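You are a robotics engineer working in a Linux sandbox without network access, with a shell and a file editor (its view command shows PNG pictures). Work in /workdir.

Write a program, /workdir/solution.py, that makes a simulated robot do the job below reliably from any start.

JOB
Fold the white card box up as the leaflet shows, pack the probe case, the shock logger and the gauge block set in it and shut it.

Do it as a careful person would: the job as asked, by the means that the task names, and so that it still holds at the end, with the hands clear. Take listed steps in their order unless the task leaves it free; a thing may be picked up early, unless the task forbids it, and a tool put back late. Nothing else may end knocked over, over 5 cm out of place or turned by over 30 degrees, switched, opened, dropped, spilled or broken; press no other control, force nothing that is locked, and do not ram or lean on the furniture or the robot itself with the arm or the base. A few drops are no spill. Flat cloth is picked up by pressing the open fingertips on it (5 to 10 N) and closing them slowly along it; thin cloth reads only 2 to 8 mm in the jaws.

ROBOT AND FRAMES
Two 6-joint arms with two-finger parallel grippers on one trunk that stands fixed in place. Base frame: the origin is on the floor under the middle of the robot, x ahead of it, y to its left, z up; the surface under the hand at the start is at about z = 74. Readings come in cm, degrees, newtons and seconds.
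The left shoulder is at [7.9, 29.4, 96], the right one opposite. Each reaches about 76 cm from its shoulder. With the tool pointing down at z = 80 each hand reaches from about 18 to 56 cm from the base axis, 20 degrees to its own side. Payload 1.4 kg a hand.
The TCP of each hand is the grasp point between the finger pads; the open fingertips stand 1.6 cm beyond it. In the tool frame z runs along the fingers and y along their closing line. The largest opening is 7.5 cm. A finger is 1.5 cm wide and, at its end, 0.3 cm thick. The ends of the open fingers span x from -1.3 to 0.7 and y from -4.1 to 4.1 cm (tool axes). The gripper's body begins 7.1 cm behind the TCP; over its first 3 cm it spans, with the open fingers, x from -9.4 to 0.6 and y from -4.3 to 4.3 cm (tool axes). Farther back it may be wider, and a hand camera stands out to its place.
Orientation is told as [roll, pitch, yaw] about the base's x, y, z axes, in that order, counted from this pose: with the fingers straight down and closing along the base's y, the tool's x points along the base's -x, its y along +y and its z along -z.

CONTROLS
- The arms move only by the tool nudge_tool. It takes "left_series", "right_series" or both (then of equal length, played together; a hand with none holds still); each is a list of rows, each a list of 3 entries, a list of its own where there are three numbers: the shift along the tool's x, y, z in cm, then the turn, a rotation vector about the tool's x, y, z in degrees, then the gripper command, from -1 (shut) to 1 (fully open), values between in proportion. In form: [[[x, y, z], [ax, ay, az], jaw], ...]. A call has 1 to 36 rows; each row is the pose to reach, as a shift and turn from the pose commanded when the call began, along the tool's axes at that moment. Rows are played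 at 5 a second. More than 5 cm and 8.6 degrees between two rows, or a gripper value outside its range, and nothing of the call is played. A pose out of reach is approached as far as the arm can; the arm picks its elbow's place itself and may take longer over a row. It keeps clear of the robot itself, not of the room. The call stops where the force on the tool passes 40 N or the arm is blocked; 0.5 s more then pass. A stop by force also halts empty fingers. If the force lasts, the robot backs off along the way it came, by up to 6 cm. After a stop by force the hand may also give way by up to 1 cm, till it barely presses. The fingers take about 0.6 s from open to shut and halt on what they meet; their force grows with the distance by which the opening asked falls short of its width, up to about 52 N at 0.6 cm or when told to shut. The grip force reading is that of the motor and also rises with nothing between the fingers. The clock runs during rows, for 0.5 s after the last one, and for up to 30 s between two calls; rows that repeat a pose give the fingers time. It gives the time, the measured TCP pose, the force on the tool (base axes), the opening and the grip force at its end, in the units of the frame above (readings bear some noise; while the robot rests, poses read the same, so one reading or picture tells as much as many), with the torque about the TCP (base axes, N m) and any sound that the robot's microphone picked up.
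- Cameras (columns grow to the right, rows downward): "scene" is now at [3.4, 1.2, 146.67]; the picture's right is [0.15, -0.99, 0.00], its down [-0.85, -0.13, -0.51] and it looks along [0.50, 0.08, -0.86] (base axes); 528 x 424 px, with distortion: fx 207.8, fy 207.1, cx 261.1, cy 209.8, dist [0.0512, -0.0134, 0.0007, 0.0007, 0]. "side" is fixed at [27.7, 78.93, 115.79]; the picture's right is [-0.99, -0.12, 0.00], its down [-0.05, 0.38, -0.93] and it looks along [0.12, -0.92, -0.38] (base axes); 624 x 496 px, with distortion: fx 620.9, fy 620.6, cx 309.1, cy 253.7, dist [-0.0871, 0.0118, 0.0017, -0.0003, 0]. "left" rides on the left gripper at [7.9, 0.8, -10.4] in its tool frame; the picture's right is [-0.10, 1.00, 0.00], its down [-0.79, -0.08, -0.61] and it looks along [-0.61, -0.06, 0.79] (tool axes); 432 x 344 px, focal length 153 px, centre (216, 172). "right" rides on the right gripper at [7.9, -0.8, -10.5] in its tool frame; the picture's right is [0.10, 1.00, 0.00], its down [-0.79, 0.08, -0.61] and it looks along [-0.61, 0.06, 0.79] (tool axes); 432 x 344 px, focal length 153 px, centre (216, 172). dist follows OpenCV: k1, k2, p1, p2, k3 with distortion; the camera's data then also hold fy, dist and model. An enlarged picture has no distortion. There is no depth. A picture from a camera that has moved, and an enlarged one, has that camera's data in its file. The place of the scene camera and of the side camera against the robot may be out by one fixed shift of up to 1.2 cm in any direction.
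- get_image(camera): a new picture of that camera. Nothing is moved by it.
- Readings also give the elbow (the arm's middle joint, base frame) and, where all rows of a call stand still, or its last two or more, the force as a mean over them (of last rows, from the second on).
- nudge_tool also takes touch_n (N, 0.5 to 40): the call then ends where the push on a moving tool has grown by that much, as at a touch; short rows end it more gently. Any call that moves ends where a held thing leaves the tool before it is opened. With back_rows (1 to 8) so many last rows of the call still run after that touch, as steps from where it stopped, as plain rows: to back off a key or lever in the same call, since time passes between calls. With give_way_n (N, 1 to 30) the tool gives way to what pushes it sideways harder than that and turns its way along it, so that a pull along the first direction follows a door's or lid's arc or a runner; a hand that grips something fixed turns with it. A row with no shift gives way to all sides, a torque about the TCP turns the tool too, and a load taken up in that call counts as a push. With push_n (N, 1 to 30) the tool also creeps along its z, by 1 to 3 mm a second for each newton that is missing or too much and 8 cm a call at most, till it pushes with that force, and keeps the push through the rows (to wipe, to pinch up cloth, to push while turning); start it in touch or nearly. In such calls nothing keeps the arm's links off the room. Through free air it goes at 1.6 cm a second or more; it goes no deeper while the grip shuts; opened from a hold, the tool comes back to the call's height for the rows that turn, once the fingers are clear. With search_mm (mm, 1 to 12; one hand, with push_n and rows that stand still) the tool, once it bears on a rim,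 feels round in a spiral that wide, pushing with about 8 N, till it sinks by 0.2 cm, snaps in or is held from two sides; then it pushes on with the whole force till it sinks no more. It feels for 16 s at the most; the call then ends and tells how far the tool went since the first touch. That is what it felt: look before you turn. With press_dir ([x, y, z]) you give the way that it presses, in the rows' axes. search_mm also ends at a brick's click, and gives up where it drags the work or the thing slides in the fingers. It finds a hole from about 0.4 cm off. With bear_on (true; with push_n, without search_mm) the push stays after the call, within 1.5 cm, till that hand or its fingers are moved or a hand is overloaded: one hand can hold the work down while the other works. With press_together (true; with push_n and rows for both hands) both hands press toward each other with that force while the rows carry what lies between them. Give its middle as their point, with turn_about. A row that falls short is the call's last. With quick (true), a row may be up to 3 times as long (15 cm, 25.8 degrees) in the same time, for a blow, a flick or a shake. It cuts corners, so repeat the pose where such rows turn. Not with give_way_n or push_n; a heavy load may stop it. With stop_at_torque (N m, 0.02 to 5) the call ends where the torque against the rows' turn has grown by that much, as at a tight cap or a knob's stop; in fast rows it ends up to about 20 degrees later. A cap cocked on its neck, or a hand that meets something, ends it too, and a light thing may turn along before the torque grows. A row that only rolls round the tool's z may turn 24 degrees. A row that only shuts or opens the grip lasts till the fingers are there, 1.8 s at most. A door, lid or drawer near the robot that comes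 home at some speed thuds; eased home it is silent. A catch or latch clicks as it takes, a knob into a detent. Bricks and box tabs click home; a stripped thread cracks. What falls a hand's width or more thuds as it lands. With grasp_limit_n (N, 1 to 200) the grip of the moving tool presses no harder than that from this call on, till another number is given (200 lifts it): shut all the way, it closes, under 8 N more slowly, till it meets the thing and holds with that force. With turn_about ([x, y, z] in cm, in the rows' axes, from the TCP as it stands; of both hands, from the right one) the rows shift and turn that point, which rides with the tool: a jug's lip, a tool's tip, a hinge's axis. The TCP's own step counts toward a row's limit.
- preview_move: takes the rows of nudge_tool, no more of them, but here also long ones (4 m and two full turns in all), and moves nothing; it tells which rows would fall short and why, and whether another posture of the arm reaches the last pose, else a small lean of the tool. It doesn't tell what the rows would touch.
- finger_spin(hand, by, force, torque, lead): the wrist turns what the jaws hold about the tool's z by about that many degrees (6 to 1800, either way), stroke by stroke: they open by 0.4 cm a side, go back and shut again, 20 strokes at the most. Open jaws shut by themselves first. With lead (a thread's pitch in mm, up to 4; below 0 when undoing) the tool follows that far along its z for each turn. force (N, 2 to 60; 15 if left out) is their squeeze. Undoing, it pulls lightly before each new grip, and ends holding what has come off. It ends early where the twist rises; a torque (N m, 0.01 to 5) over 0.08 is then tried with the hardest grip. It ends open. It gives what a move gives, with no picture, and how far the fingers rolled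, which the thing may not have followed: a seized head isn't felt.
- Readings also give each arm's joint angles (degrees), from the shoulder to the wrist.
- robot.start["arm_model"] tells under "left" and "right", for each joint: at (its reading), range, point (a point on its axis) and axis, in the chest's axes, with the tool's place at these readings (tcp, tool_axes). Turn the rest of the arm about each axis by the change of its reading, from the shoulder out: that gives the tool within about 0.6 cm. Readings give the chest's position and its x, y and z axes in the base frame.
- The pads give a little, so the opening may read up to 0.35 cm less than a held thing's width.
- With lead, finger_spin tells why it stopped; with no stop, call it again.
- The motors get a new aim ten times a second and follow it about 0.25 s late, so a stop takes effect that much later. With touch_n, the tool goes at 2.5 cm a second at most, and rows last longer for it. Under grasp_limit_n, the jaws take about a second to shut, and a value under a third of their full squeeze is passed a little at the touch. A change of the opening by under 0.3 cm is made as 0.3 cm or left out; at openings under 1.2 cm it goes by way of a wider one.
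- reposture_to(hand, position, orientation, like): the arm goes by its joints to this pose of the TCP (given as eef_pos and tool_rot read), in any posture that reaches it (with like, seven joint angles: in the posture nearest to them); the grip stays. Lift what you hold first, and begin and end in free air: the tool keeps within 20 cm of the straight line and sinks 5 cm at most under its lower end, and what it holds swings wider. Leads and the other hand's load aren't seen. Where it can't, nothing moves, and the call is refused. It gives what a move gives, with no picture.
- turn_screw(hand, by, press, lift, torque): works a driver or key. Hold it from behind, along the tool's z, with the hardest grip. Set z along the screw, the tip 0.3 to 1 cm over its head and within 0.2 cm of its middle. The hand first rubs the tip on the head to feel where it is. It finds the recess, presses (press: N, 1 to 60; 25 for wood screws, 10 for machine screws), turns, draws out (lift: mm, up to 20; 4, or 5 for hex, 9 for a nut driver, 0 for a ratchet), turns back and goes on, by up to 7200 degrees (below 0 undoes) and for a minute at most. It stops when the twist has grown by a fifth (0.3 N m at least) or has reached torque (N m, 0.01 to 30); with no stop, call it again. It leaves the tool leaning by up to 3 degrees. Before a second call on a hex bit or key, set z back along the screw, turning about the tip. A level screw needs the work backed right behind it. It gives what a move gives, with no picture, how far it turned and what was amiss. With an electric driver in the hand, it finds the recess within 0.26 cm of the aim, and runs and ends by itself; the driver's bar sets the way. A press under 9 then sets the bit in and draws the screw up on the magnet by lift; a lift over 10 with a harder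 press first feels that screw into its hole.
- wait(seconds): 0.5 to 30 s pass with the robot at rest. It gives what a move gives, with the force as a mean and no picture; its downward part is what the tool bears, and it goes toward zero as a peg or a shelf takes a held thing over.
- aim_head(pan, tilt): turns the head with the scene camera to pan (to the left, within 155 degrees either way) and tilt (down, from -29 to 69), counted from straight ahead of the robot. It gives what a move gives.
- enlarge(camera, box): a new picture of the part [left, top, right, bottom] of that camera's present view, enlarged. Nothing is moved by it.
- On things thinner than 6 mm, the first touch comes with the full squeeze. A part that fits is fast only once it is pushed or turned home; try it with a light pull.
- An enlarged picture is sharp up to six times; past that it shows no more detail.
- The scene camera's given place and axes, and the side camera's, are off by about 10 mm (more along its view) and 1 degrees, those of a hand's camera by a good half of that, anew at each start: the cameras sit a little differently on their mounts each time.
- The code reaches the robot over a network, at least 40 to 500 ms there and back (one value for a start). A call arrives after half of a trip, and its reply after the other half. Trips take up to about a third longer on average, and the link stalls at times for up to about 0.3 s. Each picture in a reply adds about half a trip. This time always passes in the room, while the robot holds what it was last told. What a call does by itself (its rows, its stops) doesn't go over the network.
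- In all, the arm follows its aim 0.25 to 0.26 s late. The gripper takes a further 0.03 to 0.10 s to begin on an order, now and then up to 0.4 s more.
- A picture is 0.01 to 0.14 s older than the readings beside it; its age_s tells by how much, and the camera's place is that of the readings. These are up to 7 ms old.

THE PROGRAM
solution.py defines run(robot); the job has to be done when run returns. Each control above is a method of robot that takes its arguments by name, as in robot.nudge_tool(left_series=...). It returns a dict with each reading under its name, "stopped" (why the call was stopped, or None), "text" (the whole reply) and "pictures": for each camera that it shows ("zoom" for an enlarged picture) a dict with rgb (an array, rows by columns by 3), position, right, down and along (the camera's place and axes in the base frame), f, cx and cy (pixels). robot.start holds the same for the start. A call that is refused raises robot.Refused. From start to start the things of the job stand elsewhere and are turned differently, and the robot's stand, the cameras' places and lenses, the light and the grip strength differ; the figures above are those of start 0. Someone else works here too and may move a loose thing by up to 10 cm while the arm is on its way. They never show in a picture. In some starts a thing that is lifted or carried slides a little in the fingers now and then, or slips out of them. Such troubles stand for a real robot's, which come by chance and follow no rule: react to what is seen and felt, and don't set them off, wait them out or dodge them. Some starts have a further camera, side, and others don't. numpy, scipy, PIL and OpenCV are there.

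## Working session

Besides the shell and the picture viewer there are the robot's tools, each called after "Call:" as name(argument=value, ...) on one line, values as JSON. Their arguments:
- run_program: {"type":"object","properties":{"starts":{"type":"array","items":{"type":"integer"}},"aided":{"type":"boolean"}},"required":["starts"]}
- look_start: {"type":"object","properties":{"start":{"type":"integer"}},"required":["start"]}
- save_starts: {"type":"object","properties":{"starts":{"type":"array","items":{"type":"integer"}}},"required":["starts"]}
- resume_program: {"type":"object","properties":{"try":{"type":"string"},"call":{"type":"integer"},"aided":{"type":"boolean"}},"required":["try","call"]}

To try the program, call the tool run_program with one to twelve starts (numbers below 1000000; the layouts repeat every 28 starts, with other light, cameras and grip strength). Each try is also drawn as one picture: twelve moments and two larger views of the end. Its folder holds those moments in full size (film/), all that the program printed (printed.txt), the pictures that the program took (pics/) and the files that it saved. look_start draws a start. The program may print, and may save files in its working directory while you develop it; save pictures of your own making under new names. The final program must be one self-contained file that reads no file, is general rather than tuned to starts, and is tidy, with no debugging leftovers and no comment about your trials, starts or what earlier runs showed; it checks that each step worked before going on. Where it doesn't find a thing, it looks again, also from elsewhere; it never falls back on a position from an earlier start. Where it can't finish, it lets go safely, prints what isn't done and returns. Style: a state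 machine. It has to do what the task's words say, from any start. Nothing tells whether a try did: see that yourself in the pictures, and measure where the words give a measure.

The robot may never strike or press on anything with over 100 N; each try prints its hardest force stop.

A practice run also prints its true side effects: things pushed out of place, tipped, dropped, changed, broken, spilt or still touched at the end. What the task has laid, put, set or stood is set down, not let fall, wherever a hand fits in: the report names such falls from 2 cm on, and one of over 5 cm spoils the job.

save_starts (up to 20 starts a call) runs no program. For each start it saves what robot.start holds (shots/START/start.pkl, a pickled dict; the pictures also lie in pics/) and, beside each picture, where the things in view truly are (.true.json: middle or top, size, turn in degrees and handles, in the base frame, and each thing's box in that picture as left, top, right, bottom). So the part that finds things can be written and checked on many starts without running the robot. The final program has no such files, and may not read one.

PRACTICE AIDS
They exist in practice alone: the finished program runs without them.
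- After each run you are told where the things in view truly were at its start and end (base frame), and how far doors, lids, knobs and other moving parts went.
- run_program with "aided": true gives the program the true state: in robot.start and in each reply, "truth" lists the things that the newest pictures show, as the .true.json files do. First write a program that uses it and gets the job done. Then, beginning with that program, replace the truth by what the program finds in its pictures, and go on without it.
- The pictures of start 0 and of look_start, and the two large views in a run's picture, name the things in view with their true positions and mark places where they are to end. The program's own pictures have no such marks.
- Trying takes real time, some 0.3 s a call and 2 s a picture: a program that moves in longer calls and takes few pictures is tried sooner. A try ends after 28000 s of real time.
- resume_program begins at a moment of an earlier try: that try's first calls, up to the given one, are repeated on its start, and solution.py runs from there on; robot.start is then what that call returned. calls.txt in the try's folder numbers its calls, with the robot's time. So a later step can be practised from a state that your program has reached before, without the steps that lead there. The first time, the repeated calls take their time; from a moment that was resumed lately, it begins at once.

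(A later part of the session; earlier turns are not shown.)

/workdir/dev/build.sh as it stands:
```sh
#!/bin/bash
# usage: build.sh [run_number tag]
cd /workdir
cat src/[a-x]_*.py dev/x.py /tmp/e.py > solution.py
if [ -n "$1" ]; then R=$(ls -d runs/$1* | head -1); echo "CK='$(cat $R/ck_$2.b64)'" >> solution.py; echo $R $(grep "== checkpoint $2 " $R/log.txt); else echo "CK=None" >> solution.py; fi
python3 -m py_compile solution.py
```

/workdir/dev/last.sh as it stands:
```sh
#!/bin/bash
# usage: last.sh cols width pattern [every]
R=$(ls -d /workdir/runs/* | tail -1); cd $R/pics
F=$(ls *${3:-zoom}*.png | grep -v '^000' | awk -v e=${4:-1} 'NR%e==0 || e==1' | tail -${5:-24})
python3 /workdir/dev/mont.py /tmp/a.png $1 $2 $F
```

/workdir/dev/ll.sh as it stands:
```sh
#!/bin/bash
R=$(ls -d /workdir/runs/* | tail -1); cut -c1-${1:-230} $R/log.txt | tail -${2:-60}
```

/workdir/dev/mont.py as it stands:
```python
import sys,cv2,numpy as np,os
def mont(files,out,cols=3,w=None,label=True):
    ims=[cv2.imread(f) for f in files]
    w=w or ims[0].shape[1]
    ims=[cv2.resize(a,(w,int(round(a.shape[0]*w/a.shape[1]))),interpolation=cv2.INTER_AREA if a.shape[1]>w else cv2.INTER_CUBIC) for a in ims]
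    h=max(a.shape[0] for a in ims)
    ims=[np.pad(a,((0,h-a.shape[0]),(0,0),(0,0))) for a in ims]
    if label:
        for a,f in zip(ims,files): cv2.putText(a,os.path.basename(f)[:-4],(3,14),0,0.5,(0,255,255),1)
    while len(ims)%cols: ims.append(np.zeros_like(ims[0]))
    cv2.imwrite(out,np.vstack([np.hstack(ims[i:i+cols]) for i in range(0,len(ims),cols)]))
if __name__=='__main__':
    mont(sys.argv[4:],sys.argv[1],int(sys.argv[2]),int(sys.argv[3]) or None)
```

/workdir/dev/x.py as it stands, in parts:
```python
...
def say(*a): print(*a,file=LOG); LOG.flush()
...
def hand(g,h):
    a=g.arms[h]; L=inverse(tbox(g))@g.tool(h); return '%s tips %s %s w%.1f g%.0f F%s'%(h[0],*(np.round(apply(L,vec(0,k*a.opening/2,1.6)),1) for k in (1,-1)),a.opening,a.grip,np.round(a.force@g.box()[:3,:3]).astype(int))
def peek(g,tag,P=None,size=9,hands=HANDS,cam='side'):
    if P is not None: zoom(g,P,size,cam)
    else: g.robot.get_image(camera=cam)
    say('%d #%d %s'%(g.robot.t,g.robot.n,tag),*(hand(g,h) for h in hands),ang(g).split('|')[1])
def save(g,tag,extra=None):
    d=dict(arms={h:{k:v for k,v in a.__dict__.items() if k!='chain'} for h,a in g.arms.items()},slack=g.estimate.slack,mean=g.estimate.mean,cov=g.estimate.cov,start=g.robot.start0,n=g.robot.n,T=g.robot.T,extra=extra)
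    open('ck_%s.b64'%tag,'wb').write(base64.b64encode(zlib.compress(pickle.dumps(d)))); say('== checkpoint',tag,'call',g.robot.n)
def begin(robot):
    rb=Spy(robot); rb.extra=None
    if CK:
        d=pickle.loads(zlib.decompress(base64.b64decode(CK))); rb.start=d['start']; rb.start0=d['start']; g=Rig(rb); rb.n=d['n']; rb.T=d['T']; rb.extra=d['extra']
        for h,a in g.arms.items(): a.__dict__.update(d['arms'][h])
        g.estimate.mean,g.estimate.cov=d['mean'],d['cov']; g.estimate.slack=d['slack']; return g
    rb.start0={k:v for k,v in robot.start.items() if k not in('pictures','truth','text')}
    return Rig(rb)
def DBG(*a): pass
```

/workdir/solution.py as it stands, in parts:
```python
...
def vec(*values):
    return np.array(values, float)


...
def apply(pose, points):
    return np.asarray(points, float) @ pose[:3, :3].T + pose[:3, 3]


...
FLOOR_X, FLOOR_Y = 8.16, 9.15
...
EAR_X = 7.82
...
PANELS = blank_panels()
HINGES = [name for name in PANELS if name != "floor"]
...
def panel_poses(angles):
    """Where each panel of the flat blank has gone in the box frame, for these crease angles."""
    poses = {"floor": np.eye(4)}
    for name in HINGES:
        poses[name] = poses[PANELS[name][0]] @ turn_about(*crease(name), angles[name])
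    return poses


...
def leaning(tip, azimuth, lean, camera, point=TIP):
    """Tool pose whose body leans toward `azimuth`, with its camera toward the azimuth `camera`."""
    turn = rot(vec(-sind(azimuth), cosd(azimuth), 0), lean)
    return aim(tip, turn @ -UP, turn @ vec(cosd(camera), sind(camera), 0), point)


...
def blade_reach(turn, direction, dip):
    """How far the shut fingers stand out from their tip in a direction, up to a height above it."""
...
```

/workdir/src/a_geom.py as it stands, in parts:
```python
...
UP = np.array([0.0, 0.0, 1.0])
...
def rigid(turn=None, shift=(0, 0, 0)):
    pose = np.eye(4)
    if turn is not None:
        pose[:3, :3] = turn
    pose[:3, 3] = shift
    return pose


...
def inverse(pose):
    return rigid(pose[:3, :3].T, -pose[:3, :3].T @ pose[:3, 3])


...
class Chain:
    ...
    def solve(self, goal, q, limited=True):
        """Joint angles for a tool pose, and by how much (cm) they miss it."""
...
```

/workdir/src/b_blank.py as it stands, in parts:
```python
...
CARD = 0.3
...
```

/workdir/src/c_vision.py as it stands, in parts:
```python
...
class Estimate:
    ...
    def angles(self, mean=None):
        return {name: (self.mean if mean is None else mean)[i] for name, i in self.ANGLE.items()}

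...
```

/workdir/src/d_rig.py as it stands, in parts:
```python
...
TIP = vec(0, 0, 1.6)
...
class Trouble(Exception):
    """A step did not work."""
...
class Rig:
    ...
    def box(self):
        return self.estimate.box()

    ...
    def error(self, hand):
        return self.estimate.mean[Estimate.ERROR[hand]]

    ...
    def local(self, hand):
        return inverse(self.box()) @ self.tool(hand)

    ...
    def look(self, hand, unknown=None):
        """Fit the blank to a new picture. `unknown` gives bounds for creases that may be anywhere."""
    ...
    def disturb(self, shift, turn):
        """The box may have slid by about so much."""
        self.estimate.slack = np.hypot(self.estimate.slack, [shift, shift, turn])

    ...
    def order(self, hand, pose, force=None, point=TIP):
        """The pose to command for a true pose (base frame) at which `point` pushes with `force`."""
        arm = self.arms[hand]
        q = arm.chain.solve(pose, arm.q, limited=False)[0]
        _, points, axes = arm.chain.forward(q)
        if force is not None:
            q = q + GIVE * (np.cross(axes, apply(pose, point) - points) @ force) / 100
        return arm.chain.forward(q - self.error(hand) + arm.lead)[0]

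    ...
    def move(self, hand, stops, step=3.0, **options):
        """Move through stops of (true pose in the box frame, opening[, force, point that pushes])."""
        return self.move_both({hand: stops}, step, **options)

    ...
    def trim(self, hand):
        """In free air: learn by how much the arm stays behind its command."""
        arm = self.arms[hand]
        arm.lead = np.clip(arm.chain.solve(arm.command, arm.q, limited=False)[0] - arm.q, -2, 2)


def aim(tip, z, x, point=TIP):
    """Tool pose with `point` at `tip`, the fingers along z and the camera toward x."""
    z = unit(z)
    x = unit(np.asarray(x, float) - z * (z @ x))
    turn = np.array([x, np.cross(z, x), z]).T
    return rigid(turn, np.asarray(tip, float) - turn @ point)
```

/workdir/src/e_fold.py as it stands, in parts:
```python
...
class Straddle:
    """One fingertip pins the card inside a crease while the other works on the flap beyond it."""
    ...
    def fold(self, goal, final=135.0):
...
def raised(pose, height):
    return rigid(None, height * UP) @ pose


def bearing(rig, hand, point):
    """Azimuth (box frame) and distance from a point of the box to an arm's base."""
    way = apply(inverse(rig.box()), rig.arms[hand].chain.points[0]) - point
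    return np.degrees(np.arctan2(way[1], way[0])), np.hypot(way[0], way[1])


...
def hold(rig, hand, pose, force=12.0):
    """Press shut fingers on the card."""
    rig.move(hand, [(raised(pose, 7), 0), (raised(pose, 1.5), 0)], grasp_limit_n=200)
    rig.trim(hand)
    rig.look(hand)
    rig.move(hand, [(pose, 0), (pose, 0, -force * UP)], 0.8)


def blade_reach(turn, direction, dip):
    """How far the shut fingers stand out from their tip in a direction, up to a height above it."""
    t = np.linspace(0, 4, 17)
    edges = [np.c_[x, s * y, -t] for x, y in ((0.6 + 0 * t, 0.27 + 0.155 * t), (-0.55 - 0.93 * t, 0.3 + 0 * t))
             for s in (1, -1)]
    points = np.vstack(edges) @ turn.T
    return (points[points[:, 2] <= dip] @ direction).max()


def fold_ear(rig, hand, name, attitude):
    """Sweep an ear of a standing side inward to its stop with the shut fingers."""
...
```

```bash
cd /workdir && dev/ll.sh 200 70; dev/last.sh 4 330 zoom 1 12
```

```text
240 #130 look r m0.88/148 box 40.9 -14.4 y90 t0 (+0.1 +0.7 +0)| s+=79 s-=79
247 #133 look l m0.87/92 box 40.9 -14.4 y90 t0 (+0.1 +0.4 +0)| s+=79 s-=79
255 #136 look l m0.86/148 box 41.0 -14.4 y89 t0 (+0.3 +0.5 +0)| s+=79 fe+=1(94) s-=79
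257 #138 look l m0.82/100 box 41.0 -14.4 y89 t0 (+0.4 +0.5 +0)| s+=79 fe+=1?(94) s-=79
265 #141 look l m0.77/139 box 41.0 -14.4 y89 t0 (+0.5 +0.7 +0)| s+=79 fe+=1(94) s-=72(79) fe-=-2(93)
== checkpoint ears call 142
270 #144 look l m0.72/118 box 40.9 -14.4 y89 t0 (+0.8 +0.6 +0)| s+=79 fe+=1(94) s-=72(79) fe-=-2(93)
273 #146 look l m0.76/105 box 40.9 -14.4 y89 t0 (+0.9 +0.6 +0)| s+=79 fe+=1(94) s-=72(79) fe-=-2(93)
284 #150 held l tips [18.1  1.1  2.4] [13.7  1.1  0.3] w4.9 g15 F[ 1  0 18]  T=15(0) I=14(0) s+=79 fe+=1(94) s-=72(79) fe-=-1(93)
289 #153 look l m0.81/130 box 40.7 -14.8 y89 t0 (+1.0 +0.5 +0)| T=2(6) s+=79 fe+=1(94) s-=72(79) fe-=-1(93)
292 #155 look l m0.77/117 box 40.7 -14.8 y89 t0 (+1.0 +0.5 +0)| T=2(6) s+=79 fe+=1(94) s-=72?(79) fe-=-1(93)
   >> left hand out of reach, approached as far as the arm can: row 8 (row 8: joint 4 at its end (1 is at the shoulder); short by 0.8 cm and 3.0 degrees)
304 #158 held l tips [15.9  1.4  1.9] [13.1  1.2  0.4] w3.2 g0 F[-5 -4 18]  T=3 s+=79 fe+=1(94) s-=72(79) fe-=-1(93)
   >> left hand out of reach, approached as far as the arm can: row 1 (row 1: joint 4 at its end (1 is at the shoulder); short by 0.7 cm and 3.0 degrees)
307 #161 look l m0.64/68 box 39.5 -12.9 y90 t0 (+0.9 +0.5 +1)| T=3(12) I=-1 s+=79 fe+=1(94) s-=72(79) fe-=-1(93)
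311 #163 look l m0.55/66 box 39.5 -12.4 y90 t0 (+0.9 -0.0 +1)| T=3(11) I=-1 s+=79 fe+=1(94) s-=72(79) fe-=-1(92)
   >> left hand out of reach, approached as far as the arm can: row 8 (row 8: joint 4 at its end (1 is at the shoulder); short by 0.8 cm and 3.0 degrees) / stopped in row 9 (left hand): the arm was bl
322 #166 held l tips [17.7  3.1  3.8] [12.6  3.4  0.7] w6.0 g0 F[3 2 1]  T=7(11) I=2(-4) s+=79 fe+=1(94) s-=72(79) fe-=-1(92)
   >> left hand out of reach, approached as far as the arm can: row 1 (row 1: joint 4 at its end (1 is at the shoulder); short by 2.3 cm and 8.0 degrees)
326 #169 look l m0.78/132 box 39.4 -12.4 y90 t0 (+0.6 +0.4 +0)| T=7(17) I=2(-6) s+=79 fe+=1(94) s-=72(79) fe-=-1(92)
329 #171 look l m0.78/116 box 39.4 -12.4 y90 t0 (+0.6 +0.4 +0)| T=7(17) I=2(-6) s+=79 fe+=1(94) s-=72(79) fe-=-1(92)
   >> left hand out of reach, approached as far as the arm can: row 7 (row 7: joint 4 at its end (1 is at the shoulder); short by 0.5 cm and 1.0 degrees)
340 #174 held l tips [17.6  1.3  2.7] [13.   1.3  0.1] w5.3 g6 F[10  9 20]  T=28(17) I=17(-6) s+=78 fe+=1(94) s-=72(79) fe-=-1(92)
   >> left hand out of reach, approached as far as the arm can: row 2 (row 2: joint 4 at its end (1 is at the shoulder); short by 1.2 cm and 5.0 degrees)
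344 #177 look l m0.67/91 box 39.4 -13.0 y89 t0 (+1.2 +0.3 -1)| T=8 I=3(-4) s+=78 fe+=1(94) s-=72(79) fe-=-1(92)
347 #179 look l m0.71/87 box 39.4 -13.0 y89 t0 (+1.2 +0.3 -1)| T=8 I=3(-4) s+=78 fe+=1(94) s-=72(79) fe-=-1(92)
   >> stopped in row 9 (left hand): the force on the tool passed its limit at 40 N (the readings are from after the stop); the commanded pose is now the measured one
358 #182 held l tips [18.6  2.7  3.4] [13.5  3.2  0.6] w5.8 g0 F[3 2 0]  T=10 I=4(-4) s+=78 fe+=1(94) s-=72(79) fe-=-1(92)
   >> left hand out of reach, approached as far as the arm can: row 1 (row 1: joint 4 at its end (1 is at the shoulder); short by 1.9 cm and 6.0 degrees)
362 #185 look l m0.70/127 box 39.4 -13.0 y89 t0 (+1.5 +0.5 -2)| T=10 I=4(-6) s+=78 fe+=1(94) s-=72(79) fe-=-1(92)
365 #187 look l m0.61/90 box 39.4 -13.0 y89 t0 (+1.5 +0.5 -2)| T=10 I=4(-6) s+=78 fe+=1(94) s-=72(79) fe-=-1(92)
377 #190 held l tips [17.6  0.   3.1] [13.6  0.1  0.4] w4.8 g14 F[ 0 -2 19]  T=28(11) I=19(-6) s+=78 fe+=1(94) s-=72(79) fe-=-1(92)
   >> left hand out of reach, approached as far as the arm can: row 1 (row 1: joint 4 at its end (1 is at the shoulder); short by 2.3 cm and 1.0 degrees)
380 #193 look l m0.71/75 box 38.9 -13.1 y90 t0 (+0.7 +0.6 +0)| T=9(24) I=6(-4) s+=78 fe+=1(94) s-=72(79) fe-=-1(92)
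383 #195 look l m0.59/68 box 38.9 -13.1 y90 t0 (+0.7 +0.5 +0)| T=9(24) I=6(-6) s+=78 fe+=1(94) s-=72?(79) fe-=-1(92)
395 #198 held l tips [17.7  2.9  2.5] [13.7  3.2 -0.3] w5.0 g9 F[ 8  5 33]  T=27(24) I=29(-6) s+=78 fe+=1(94) s-=72(79) fe-=-1(92)
   >> stopped in row 3 (left hand): the force on the tool passed its limit at 44 N (the readings are from after the stop); the commanded pose is now the measured one
397 #200 pinched l tips [17.5  2.6  3.3] [14.6  2.9  1.2] w3.6 g0 F[4 4 2]  T=14(24) I=23(-6) s+=78 fe+=1(94) s-=72(79) fe-=-1(92)
   >> left hand out of reach, approached as far as the arm can: row 1 (row 1: joint 4 at its end (1 is at the shoulder); short by 2.5 cm and 4.0 degrees)
401 #203 look l m0.83/141 box 38.8 -13.4 y89 t0 (+1.1 +0.6 +0)| T=12(39) I=23(-6) s+=78 fe+=1(94) s-=72(79) fe-=-1(92)
403 #205 look l m0.81/124 box 38.8 -13.4 y89 t0 (+1.1 +0.6 +0)| T=12(39) I=23(-5) s+=78 fe+=1(94) s-=72(79) fe-=-1(92)
   >> left hand out of reach, approached as far as the arm can: row 8 (row 8: joint 4 at its end (1 is at the shoulder); short by 1.6 cm and 6.0 degrees)
416 #208 held l tips [13.9  1.2  0.5] [13.5  1.2  0.3] w0.5 g20 F[ 1  2 15]  T=65(39) I=54(-5) s+=78 fe+=1(94) s-=72(79) fe-=-1(92)
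   >> left hand out of reach, approached as far as the arm can: row 1 (row 1: joint 4 at its end (1 is at the shoulder); short by 0.7 cm and 2.0 degrees)
419 #211 look l m0.81/133 box 38.1 -12.4 y89 t0 (+0.9 +0.4 +1)| T=34(65) I=28(-6) s+=78 fe+=1(94) s-=72(79) fe-=-1(92)
421 #213 look l m0.68/99 box 38.1 -12.4 y89 t0 (+0.9 +0.4 +0)| T=34(65) I=28(-6) s+=78 fe+=1(94) s-=72(79) fe-=-1(92)
   >> left hand out of reach, approached as far as the arm can: row 12 (row 12: joint 4 at its end (1 is at the shoulder); short by 0.4 cm and 4.0 degrees)
428 #216 135 l tips [15.2  2.   2.3] [12.1  2.   0.1] w3.9 g0 F[-7 -3 23]  T=57(65) I=44(-6) s+=78 fe+=1(94) s-=72(79) fe-=-1(92)
432 #218 crushed l tips [14.1  2.4 -0.1] [13.3  2.4 -0.4] w0.9 g0 F[-2 -4 29]  T=62(65) I=47(-6) s+=78 fe+=1(94) s-=72(79) fe-=-1(92)
   >> left hand out of reach, approached as far as the arm can: row 9 (row 9: joint 4 at its end (1 is at the shoulder); short by 0.5 cm and 3.0 degrees)
437 #221 look l m0.79/142 box 37.7 -11.7 y90 t0 (+1.0 +0.4 +0)| T=35(66) I=28(-6) s+=78 fe+=1(94) s-=72(79) fe-=-1(92)
```

View /tmp/a.png

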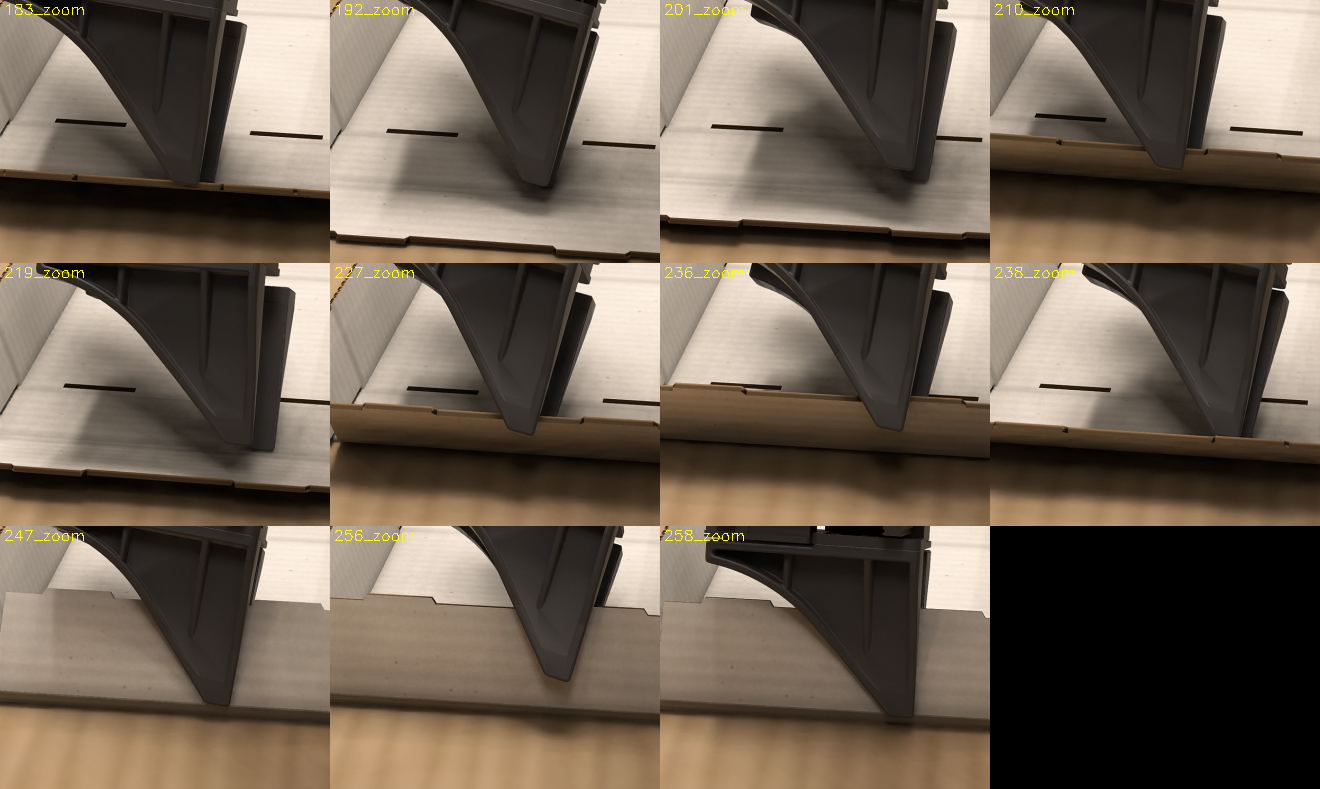

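```bash
cd /workdir && ls runs/037_start0/pics | head -12; sed -n 1,16p runs/037_start0/calls.txt | cut -c1-260; cd runs/037_start0/pics; python3 /workdir/dev/mont.py /tmp/a.png 3 432 $(ls *left*.png | sed -n 2,5p) $(ls ../film/* | sed -n 1,2p)
```

```text
158_right.json
158_right.png
160_right.json
160_right.png
163_left.json
163_left.png
167_left.json
167_left.png
169_left.json
169_left.png
172_left.json
172_left.png
1 0.2 s get_image
2 0.6 s enlarge
3 1.1 s get_image
4 1.6 s enlarge
5 2.0 s get_image
6 4.1 s nudge_tool
7 7.3 s nudge_tool
8 7.7 s get_image
9 9.9 s nudge_tool
10 10.2 s get_image
11 12.4 s nudge_tool
12 19.6 s nudge_tool
13 19.9 s get_image
14 20.4 s enlarge
15 22.9 s nudge_tool
16 24.4 s nudge_tool
```

View /tmp/a.png

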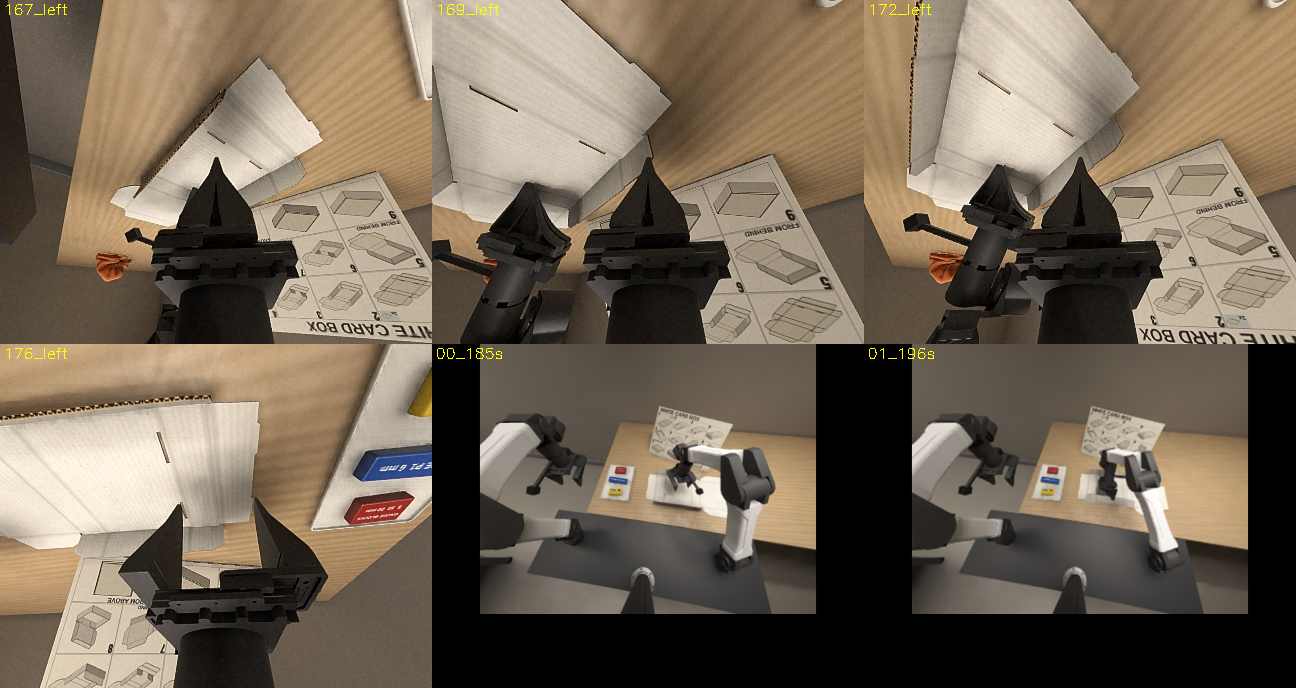

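```bash
cd /workdir && sed -n 128,143p runs/037_start0/calls.txt | cut -c1-200; python3 - <<'EOF'
import glob
exec(''.join(open(f).read() for f in sorted(glob.glob('src/[a-x]_*.py'))))
np.set_printoptions(precision=2,suppress=True)
for lean in (12,25):
  att=leaning([0,0,0],44,lean,44)
  A={n:0 for n in HINGES}; A['side+']=A['side-']=79
  for name in ('front ear+','front ear-'):
    end, side = np.sign(PANELS[name][1][0]), 1 if name.endswith("+") else -1
    for angle,cl in ((0,1.2),(3,0),(50,0),(90,0),(135,0)):
        ear = panel_poses({**A, name: angle})[name]
        inward = ear[:3, 2]
        tip = apply(ear, vec(end * (EAR_X + 3.6), side * (FLOOR_Y + 2.5), 0))
        r=blade_reach(att[:3, :3], inward, 2.2)
        print(lean,name,angle,tip,inward,round(r,2),tip-inward*(r+cl))
EOF
git -C /workdir status 2>/dev/null | head -2; grep -n "fold_ear" -A22 runs/032_start0/solution.py | sed -n 1,26p
```

```text
128 237.4 s get_image
129 240.6 s nudge_tool
130 240.9 s get_image
131 243.4 s nudge_tool
132 247.3 s nudge_tool
133 247.7 s get_image
134 252.3 s nudge_tool
135 255.1 s nudge_tool
136 255.4 s get_image
137 257.9 s nudge_tool
138 258.3 s get_image
139 262.8 s nudge_tool
140 265.1 s nudge_tool
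141 265.5 s get_image
142 268.9 s nudge_tool
143 270.9 s nudge_tool
12 front ear+ 0 [11.42  9.77  2.58] [ 0.   -0.98  0.19] 1.83 [11.42 12.75  2.  ]
12 front ear+ 3 [11.42  9.59  2.61] [-0.05 -0.98  0.19] 1.88 [11.52 11.43  2.25]
12 front ear+ 50 [10.25  7.01  3.11] [-0.77 -0.63  0.12] 2.04 [11.81  8.3   2.86]
12 front ear+ 90 [7.97 6.09 3.29] [-1. -0.  0.] 1.48 [9.45 6.09 3.29]
12 front ear+ 135 [5.38 7.02 3.11] [-0.71  0.69 -0.13] 0.3 [5.6  6.81 3.15]
12 front ear- 0 [11.42 -9.77  2.58] [0.   0.98 0.19] 1.55 [ 11.42 -12.48   2.05]
12 front ear- 3 [11.42 -9.59  2.61] [-0.05  0.98  0.19] 1.53 [ 11.5  -11.09   2.32]
12 front ear- 50 [10.25 -7.01  3.11] [-0.77  0.63  0.12] 0.76 [10.83 -7.49  3.02]
12 front ear- 90 [ 7.97 -6.09  3.29] [-1.  0.  0.] 1.48 [ 9.45 -6.09  3.29]
12 front ear- 135 [ 5.38 -7.02  3.11] [-0.71 -0.69 -0.13] 1.46 [ 6.41 -6.01  3.31]
25 front ear+ 0 [11.42  9.77  2.58] [ 0.   -0.98  0.19] 1.4 [11.42 12.32  2.08]
25 front ear+ 3 [11.42  9.59  2.61] [-0.05 -0.98  0.19] 1.43 [11.5  10.99  2.34]
25 front ear+ 50 [10.25  7.01  3.11] [-0.77 -0.63  0.12] 1.41 [11.33  7.9   2.94]
25 front ear+ 90 [7.97 6.09 3.29] [-1. -0.  0.] 1.02 [8.99 6.09 3.29]
25 front ear+ 135 [5.38 7.02 3.11] [-0.71  0.69 -0.13] 0.34 [5.62 6.79 3.16]
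25 front ear- 0 [11.42 -9.77  2.58] [0.   0.98 0.19] 1.94 [ 11.42 -12.86   1.98]
25 front ear- 3 [11.42 -9.59  2.61] [-0.05  0.98  0.19] 1.9 [ 11.52 -11.45   2.25]
25 front ear- 50 [10.25 -7.01  3.11] [-0.77  0.63  0.12] 0.71 [10.8  -7.47  3.02]
25 front ear- 90 [ 7.97 -6.09  3.29] [-1.  0.  0.] 1.02 [ 8.99 -6.09  3.29]
25 front ear- 135 [ 5.38 -7.02  3.11] [-0.71 -0.69 -0.13] 0.83 [ 5.96 -6.45  3.22]
907:def fold_ear(rig, hand, name, attitude):
908-    """Sweep an ear of a standing side inward to its stop with the shut fingers."""
909-    end, side = np.sign(PANELS[name][1][0]), 1 if name.endswith("+") else -1
910-
911-    def pose(angle, clearance=0.0):
912-        ear = panel_poses({**rig.estimate.angles(), name: angle})[name]
913-        inward = ear[:3, 2]
914-        tip = apply(ear, vec(end * (EAR_X + 3.6), side * (FLOOR_Y + 2.5), 0))
915-        tip -= inward * (blade_reach(attitude[:3, :3], inward, 2.2) + clearance)
916-        return rigid(None, tip) @ attitude
917-
918-    first = rig.angle(name)
919-    rig.move(hand, [(raised(pose(first, 1.2), 6), 0), (raised(pose(first, 1.2), 3.5), 0)], grasp_limit_n=200)
920-    rig.trim(hand)
921-    rig.look(hand)
922-    sweep = [(pose(angle), 0) for angle in np.arange(135, first, -12)[::-1]]
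923-    rig.move(hand, [(pose(first, 1.2), 0)] + sweep + [(pose(135, -0.9), 0)] * 2, 1.2)
924:    fold_ear.held(name)
925-    rig.move(hand, [(pose(115), 0), (pose(95), 0), (raised(pose(80), 1), 0), (raised(pose(75), 7), 0)], 1.5)
926-    rig.disturb(0.3, 1)
927-    rig.look(hand, {name: (20, 110)})
928-
929-
930-# ---- experiment helpers
931-import pickle, base64, zlib
932-np.set_printoptions(precision=2,suppress=True,linewidth=200)
```

```bash
cd /workdir && cat > /tmp/e.py <<'EOF'
def run(robot):
    global DBG
    g=begin(robot); rb=g.robot
    hold(g,'right',leaning([-6,0,CARD],180,30,120))
    az=bearing(g,'left',vec(10,0,0))[0]
    save(g,'hold')
    mv=g.move
    def slow(hand,stops,step=3.0,**o):
        if len(stops)<8: return mv(hand,stops,step,**o)
        for k in range(0,len(stops),3):
            mv(hand,stops[k:k+3] if k else stops[:1],step,**o); peek(g,'aim %s'%apply(stops[min(k+2,len(stops)-1) if k else 0][0],TIP).round(1),vec(10,np.sign(stops[0][0][1,3])*7,3),8,['left'])
            if not k: mv(hand,stops[1:3],step,**o); peek(g,'b',vec(10,np.sign(stops[0][0][1,3])*7,3),8,['left'])
    g.move=slow
    for n in ('front ear+','front ear-'): fold_ear(g,'left',n,leaning([0,0,0],az,12,az)); say('lead',g.arms['left'].lead,'err',g.error('left'))
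EOF
dev/build.sh 036 sides
```

```text
runs/036_start0 == checkpoint sides call 128
```

Call:
resume_program(try="036_start0", call=128, aided=true)

```text
start 0: the program ran to its end; ended at 281 s after 36 calls; force stops 0; side effects: cal box is still touched; picture: runs/038_start0/film.png
truly, at the start (base frame, cm): white card box middle [39.1, -13.5, 74.1], turned 180.0 degrees; probe case middle [40.9, 23.1, 75.4], turned -91.0 degrees; white card box inside top [39.1, -13.7, 74.3], turned 180.0 degrees; shock logger middle [33.2, 22.9, 75.4], turned -84.0 degrees; gauge block set middle [48.6, 23.4, 75.3], turned -86.0 degrees; white card box right front ear middle [27.6, -2.6, 74.1], turned to -0.0 degrees (shut 90.0, open 0.0); white card box right side middle [27.5, -13.4, 74.1], turned to 0.0 degrees (shut 90.0, open 0.0); white card box front wall middle [39.2, -2.9, 74.1], turned to -0.0 degrees (shut 90.0, open 0.0); white card box wall top middle [39.2, -0.1, 74.1], turned to -0.0 degrees (shut 90.0, open 0.0); goods tray middle [40.9, 23.1, 74.5], turned -88.0 degrees; white card box inner wall middle [39.2, 2.7, 74.1], turned to 0.0 degrees (shut 90.0, open 0.0); white card box right back ear middle [27.4, -24.0, 74.1], turned to 0.0 degrees (shut 90.0, open 0.0); white card box back wall middle [39.0, -24.1, 74.1], turned to -0.0 degrees (shut 90.0, open 0.0); white card box left front ear middle [50.8, -2.8, 74.1], turned to -0.0 degrees (shut 90.0, open 0.0); white card box left side middle [50.7, -13.6, 74.1], turned to 0.0 degrees (shut 90.0, open 0.0); white card box right lid wing middle [28.3, -34.4, 74.1], turned to 0.0 degrees (shut 90.0, open 0.0)
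truly, at the end (base frame, cm): white card box middle [41.1, -14.3, 74.1], turned 178.0 degrees; probe case middle [40.9, 23.1, 75.4], turned -91.0 degrees; white card box inside top [41.1, -14.5, 74.3], turned 178.0 degrees; shock logger middle [33.2, 22.9, 75.4], turned -84.0 degrees; gauge block set middle [48.6, 23.4, 75.3], turned -86.0 degrees; white card box back wall middle [40.8, -24.9, 74.1], turned to 0.1 degrees (shut 90.0, open 0.0); white card box left front ear middle [51.5, -3.9, 76.5], turned to -1.5 degrees (shut 90.0, open 0.0); white card box left back ear middle [50.7, -25.2, 76.5], turned to -0.2 degrees (shut 90.0, open 0.0); white card box right back ear middle [31.1, -24.5, 76.5], turned to -0.8 degrees (shut 90.0, open 0.0); white card box front wall middle [41.5, -3.7, 74.1], turned to -0.0 degrees (shut 90.0, open 0.0); white card box wall top middle [41.6, -0.9, 74.2], turned to 0.9 degrees (shut 90.0, open 0.0); white card box left side middle [51.0, -14.6, 76.5], turned to 72.2 degrees (shut 90.0, open 0.0); white card box right side middle [31.5, -14.0, 76.6], turned to 78.9 degrees (shut 90.0, open 0.0); white card box inner wall middle [41.7, 1.8, 74.3], turned to 1.2 degrees (shut 90.0, open 0.0); white card box lid middle [40.4, -35.0, 74.2], turned to -0.1 degrees (shut 90.0, open 0.0); white card box right front ear middle [31.9, -3.2, 76.6], turned to 0.8 degrees (shut 90.0, open 0.0)
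truly, parts that move: white card box right front ear turns from 90 (shut) to 0 (open) degrees: -0 at the start, -0.8 to 13.4 on the way, 0.8 at the end; white card box right side turns from 90 (shut) to 0 (open) degrees: 0 at the start, 0 to 116.2 on the way, 78.9 at the end; white card box front wall turns from 90 (shut) to 0 (open) degrees: -0 at the start, -3.8 to 0.1 on the way, -0 at the end; white card box wall top turns from 90 (shut) to 0 (open) degrees: -0 at the start, -0 to 1.1 on the way, 0.9 at the end; white card box inner wall turns from 90 (shut) to 0 (open) degrees: 0 at the start, 0 to 1.8 on the way, 1.2 at the end; white card box right back ear turns from 90 (shut) to 0 (open) degrees: 0 at the start, -0.8 to 0 on the way, -0.8 at the end; white card box back wall turns from 90 (shut) to 0 (open) degrees: -0 at the start, -0 to 1 on the way, 0.1 at the end; white card box left front ear turns from 90 (shut) to 0 (open) degrees: -0 at the start, -4.3 to -0 on the way, -1.5 at the end
```

```bash
cd /workdir && dev/ll.sh 200 70; dev/last.sh 4 330 zoom 1 12
```

```text
240 #130 look r m0.89/149 box 40.9 -14.4 y90 t0 (+0.1 +0.7 +0)| s+=79 s-=79
== checkpoint hold call 131
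247 #133 look l m0.87/96 box 40.9 -14.4 y90 t0 (+0.1 +0.4 +0)| s+=79 s-=79
249 #136 aim [11.4 12.8  2. ] l tips [11.7 12.8  2. ] [11.7 12.8  2. ] w0.0 g37 F[-1 -1  1]  s+=79 s-=79
251 #138 b l tips [12.  11.2  2.2] [12.  11.2  2.2] w0.0 g37 F[-1  1  0]  s+=81 fe+=5(0) s-=79
253 #140 aim [11.8  8.2  2.9] l tips [12.2  9.2  2.5] [12.2  9.2  2.5] w0.0 g38 F[1 3 0]  s+=98(79) fe+=13(0) s-=79
255 #142 aim [9.7 6.2 3.3] l tips [12.1  8.5  2.7] [12.1  8.5  2.7] w0.0 g37 F[7 6 1]  F=-4(0) s+=110(79) fe+=13(0) s-=79
257 #144 aim [6.3 6.3 3.2] l tips [8.1 8.1 3.2] [8.1 8.1 3.2] w0.0 g37 F[2 3 0]  s+=116(79) s-=79
259 #146 aim [5.  7.4 3. ] l tips [6.4 8.4 3. ] [6.4 8.4 3. ] w0.0 g37 F[3 2 1]  s+=114(79) s-=79
262 #148 look l m0.86/146 box 41.1 -14.3 y88 t0 (+0.3 +0.5 +1)| s+=79 fe+=1(94) s-=79
lead [ 0.32 -0.01 -0.13  0.06  0.14  0.03] err [-0.86 -0.1   0.39 -0.09 -1.42  1.46]
265 #150 look l m0.83/98 box 41.1 -14.3 y88 t0 (+0.4 +0.5 +0)| s+=79 fe+=1?(94) s-=79
267 #152 aim [ 11.4 -12.5   2.1] l tips [14.1 -9.4  1.7] [14.1 -9.4  1.7] w0.0 g38 F[1 2 2]  s+=79 fe+=1?(94) s-=73(79) fe-=-4(0)
269 #154 b l tips [13.8 -8.6  1.5] [13.8 -8.6  1.5] w0.0 g37 F[-2 -3  0]  s+=79 fe+=1?(94) s-=72(79)
271 #156 aim [10.8 -7.4  3. ] l tips [11.4 -7.6  2.9] [11.4 -7.6  2.9] w0.0 g38 F[2 2 0]  s+=79 fe+=1(94) s-=72(79)
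273 #158 aim [ 9.6 -6.2  3.3] l tips [10.4 -6.2  2.4] [10.4 -6.2  2.4] w0.0 g38 F[-1 -1 -1]  s+=79 fe+=1(94) s-=72(79)
275 #160 aim [ 7.3 -5.7  3.3] l tips [ 8.8 -5.   2.3] [ 8.8 -5.   2.3] w0.0 g37 F[-2 -1 -1]  s+=79 fe+=1(94) s-=72(79)
277 #162 aim [ 5.8 -6.6  3.2] l tips [ 8.1 -4.9  2.3] [ 8.1 -4.9  2.3] w0.0 g38 F[-2 -4 -1]  s+=79 fe+=1(94) s-=72(79)
280 #164 look l m0.80/139 box 41.1 -14.3 y88 t0 (+0.5 +0.6 +0)| s+=79 fe+=1(94) s-=72(79) fe-=-2(56)
lead [-0.04 -0.18  0.46 -0.44 -0.51 -0.37] err [-1.03  0.05  0.32 -0.16 -1.27  1.02]
```

View /tmp/a.png

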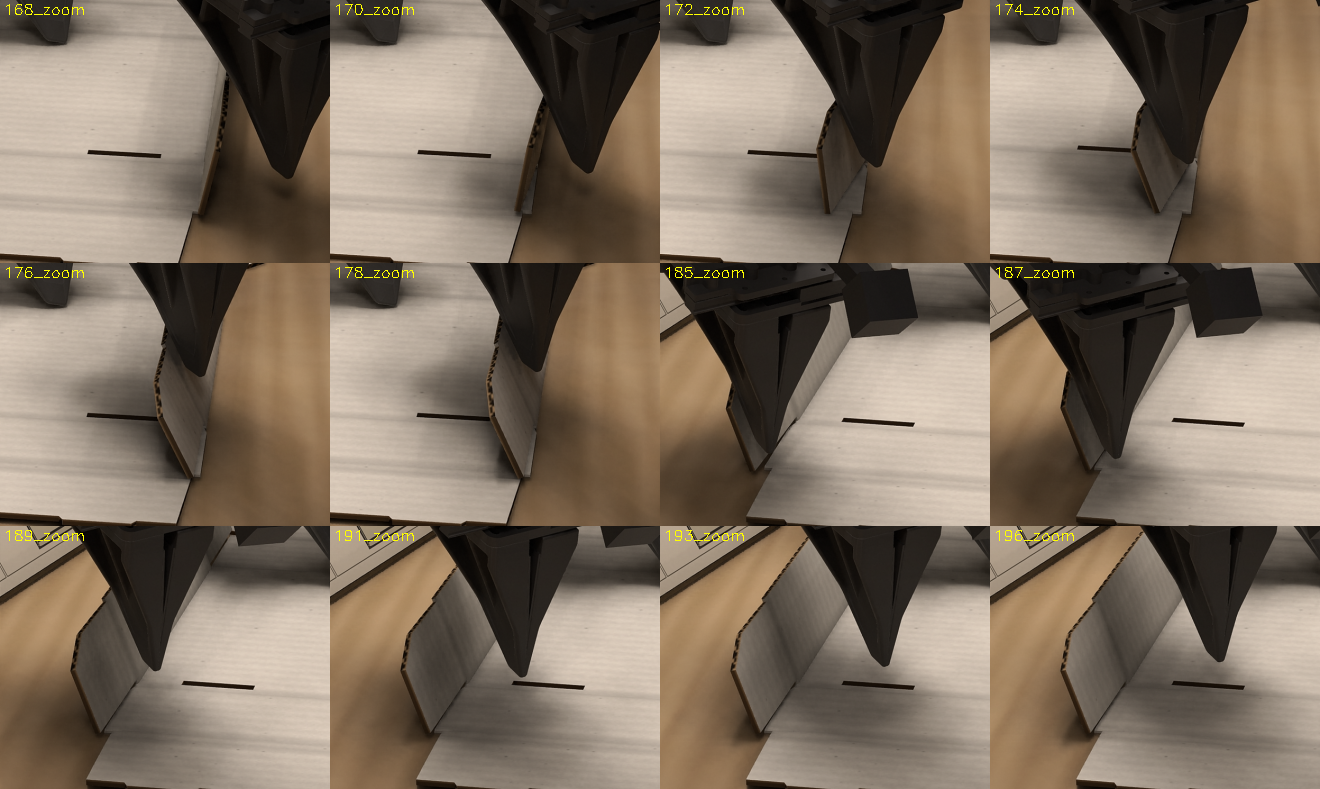

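```bash
cd /workdir
python3 - <<'EOF'
s=open('src/e_fold.py').read()
a=s.index('def blade_reach')
s=s[:a]+'''def blade_contact(turn, direction, dip):
    """The point of the shut fingers, from their tip, that leads in a direction, up to a height above it."""
    t = np.linspace(0, 4, 17)
    edges = [np.c_[x, s * y, -t] for x, y in ((0.6 + 0 * t, 0.27 + 0.155 * t), (-0.55 - 0.93 * t, 0.3 + 0 * t))
             for s in (1, -1)]
    points = np.vstack(edges) @ turn.T
    points = points[points[:, 2] <= dip]
    lead = points @ direction
    weights = np.exp((lead - lead.max()) / 0.15)
    middle = weights @ points / weights.sum()
    return middle + direction * (lead.max() - middle @ direction)


def fold_ear(rig, hand, name, attitude):
    """Sweep an ear of a standing side inward to its stop with the shut fingers."""
    end, side = np.sign(PANELS[name][1][0]), 1 if name.endswith("+") else -1

    def pose(angle, clearance=0.0):
        ear = panel_poses({**rig.estimate.angles(), name: angle})[name]
        inward, upward = ear[:3, 2], side * ear[:3, 1]
        contact = blade_contact(attitude[:3, :3], inward, 2.2)
        spot = apply(ear, vec(end * (EAR_X + 4.5), side * (FLOOR_Y + 1.9 + max(contact @ upward, 0)), -clearance))
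        return rigid(None, spot - contact) @ attitude

    first = rig.angle(name)
    rig.move(hand, [(raised(pose(first, 1.2), 6), 0), (raised(pose(first, 1.2), 4), 0)], grasp_limit_n=200)
    rig.trim(hand)
    rig.look(hand)
    sweep = [(pose(angle), 0) for angle in np.arange(135, first, -12)[::-1]]
    rig.move(hand, [(pose(first, 1.2), 0)] + sweep + [(pose(135, -0.9), 0)] * 2, 1.2)
    DBG(None, name)
    rig.move(hand, [(pose(115), 0), (pose(95), 0), (raised(pose(80), 1), 0), (raised(pose(75), 7), 0)], 1.5)
    rig.disturb(0.3, 1)
    rig.look(hand, {name: (-3, 110)})
'''
open('src/e_fold.py','w').write(s)
s=open('src/d_rig.py').read()
s=s.replace('''        q = arm.chain.solve(pose, arm.q, limited=False)[0]
        _, points''','''        q, miss = arm.chain.solve(pose, arm.q, limited=False)
        if miss > 0.5:
            raise Trouble("the %s hand cannot reach %s" % (hand, pose[:3, 3].round()))
        _, points''')
open('src/d_rig.py','w').write(s)
EOF
cat > /tmp/e.py <<'EOF'
def run(robot):
    global DBG
    g=begin(robot); rb=g.robot
    DBG=lambda s,t: peek(g,t,vec(9,0,2),12,['left'])
    az=bearing(g,'left',vec(10,0,0))[0]
    fold_ear(g,'left','front ear+',leaning([0,0,0],25,38,25))
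    fold_ear(g,'left','front ear-',leaning([0,0,0],az,38,az))
    g.move('left',[(inverse(g.box())@aim([26,30,95],-UP,[-1,0,0]),0)])
    p=g.local('right'); g.move('right',[(raised(p,9),0)])
    save(g,'ears')
    DBG=lambda s,t: peek(g,t,vec(11,0,2),8,['right'])
    Straddle(g,'right','top',1.5,5.23,[0,1,0],pitch=10,room=3.8).fold(76,150)
    save(g,'hook')
EOF
dev/build.sh 038 hold
```

```text
runs/038_start0 == checkpoint hold call 131
```

Call:
resume_program(try="038_start0", call=131, aided=true)

```text
start 0: the program ran to its end; ended at 378 s after 59 calls; force stops 0; side effects: none; picture: runs/039_start0/film.png
truly, at the start (base frame, cm): white card box middle [39.1, -13.5, 74.1], turned 180.0 degrees; probe case middle [40.9, 23.1, 75.4], turned -91.0 degrees; white card box inside top [39.1, -13.7, 74.3], turned 180.0 degrees; shock logger middle [33.2, 22.9, 75.4], turned -84.0 degrees; gauge block set middle [48.6, 23.4, 75.3], turned -86.0 degrees; white card box right front ear middle [27.6, -2.6, 74.1], turned to -0.0 degrees (shut 90.0, open 0.0); white card box right side middle [27.5, -13.4, 74.1], turned to 0.0 degrees (shut 90.0, open 0.0); white card box front wall middle [39.2, -2.9, 74.1], turned to -0.0 degrees (shut 90.0, open 0.0); white card box wall top middle [39.2, -0.1, 74.1], turned to -0.0 degrees (shut 90.0, open 0.0); goods tray middle [40.9, 23.1, 74.5], turned -88.0 degrees; white card box inner wall middle [39.2, 2.7, 74.1], turned to 0.0 degrees (shut 90.0, open 0.0); white card box right back ear middle [27.4, -24.0, 74.1], turned to 0.0 degrees (shut 90.0, open 0.0); white card box back wall middle [39.0, -24.1, 74.1], turned to -0.0 degrees (shut 90.0, open 0.0); white card box left front ear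 middle [50.8, -2.8, 74.1], turned to -0.0 degrees (shut 90.0, open 0.0); white card box left side middle [50.7, -13.6, 74.1], turned to 0.0 degrees (shut 90.0, open 0.0); white card box right lid wing middle [28.3, -34.4, 74.1], turned to 0.0 degrees (shut 90.0, open 0.0)
truly, at the end (base frame, cm): white card box middle [41.2, -15.4, 74.2], turned 178.0 degrees; probe case middle [40.9, 23.1, 75.4], turned -91.0 degrees; white card box inside top [41.2, -15.6, 74.3], turned 178.0 degrees; shock logger middle [33.2, 22.9, 75.4], turned -84.0 degrees; gauge block set middle [48.6, 23.4, 75.3], turned -86.0 degrees; white card box inner wall middle [41.8, -1.6, 76.6], turned to 83.2 degrees (shut 90.0, open 0.0); white card box wall top middle [41.8, -2.0, 74.2], turned to 6.4 degrees (shut 90.0, open 0.0); white card box right front ear middle [34.6, -6.6, 77.2], turned to 76.7 degrees (shut 90.0, open 0.0); white card box front wall middle [41.6, -4.8, 74.2], turned to -0.0 degrees (shut 90.0, open 0.0); white card box left front ear middle [48.8, -6.9, 77.3], turned to 71.3 degrees (shut 90.0, open 0.0); white card box right side middle [31.5, -15.0, 76.5], turned to 75.5 degrees (shut 90.0, open 0.0); white card box left side middle [51.1, -15.8, 76.5], turned to 72.4 degrees (shut 90.0, open 0.0); white card box back wall middle [40.8, -26.0, 74.2], turned to -0.0 degrees (shut 90.0, open 0.0); white card box right back ear middle [31.0, -25.6, 76.5], turned to -0.7 degrees (shut 90.0, open 0.0); white card box left back ear middle [50.7, -26.3, 76.5], turned to -0.2 degrees (shut 90.0, open 0.0); goods tray middle [40.9, 23.1, 74.5], turned -88.0 degrees
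truly, parts that move: white card box right front ear turns from 90 (shut) to 0 (open) degrees: -0 at the start, -0.8 to 141.8 on the way, 76.7 at the end; white card box right side turns from 90 (shut) to 0 (open) degrees: 0 at the start, 0 to 78.6 on the way, 75.5 at the end; white card box front wall turns from 90 (shut) to 0 (open) degrees: -0 at the start, -1.4 to 0.1 on the way, -0 at the end; white card box wall top turns from 90 (shut) to 0 (open) degrees: -0 at the start, -0 to 13.7 on the way, 6.4 at the end; white card box inner wall turns from 90 (shut) to 0 (open) degrees: 0 at the start, 0 to 144.5 on the way, 83.2 at the end; white card box right back ear turns from 90 (shut) to 0 (open) degrees: 0 at the start, -0.8 to 0 on the way, -0.7 at the end; white card box back wall turns from 90 (shut) to 0 (open) degrees: -0 at the start, -0.2 to 0.1 on the way, -0 at the end; white card box left front ear turns from 90 (shut) to 0 (open) degrees: -0 at the start, -0.2 to 135.4 on the way, 71.3 at the end
```

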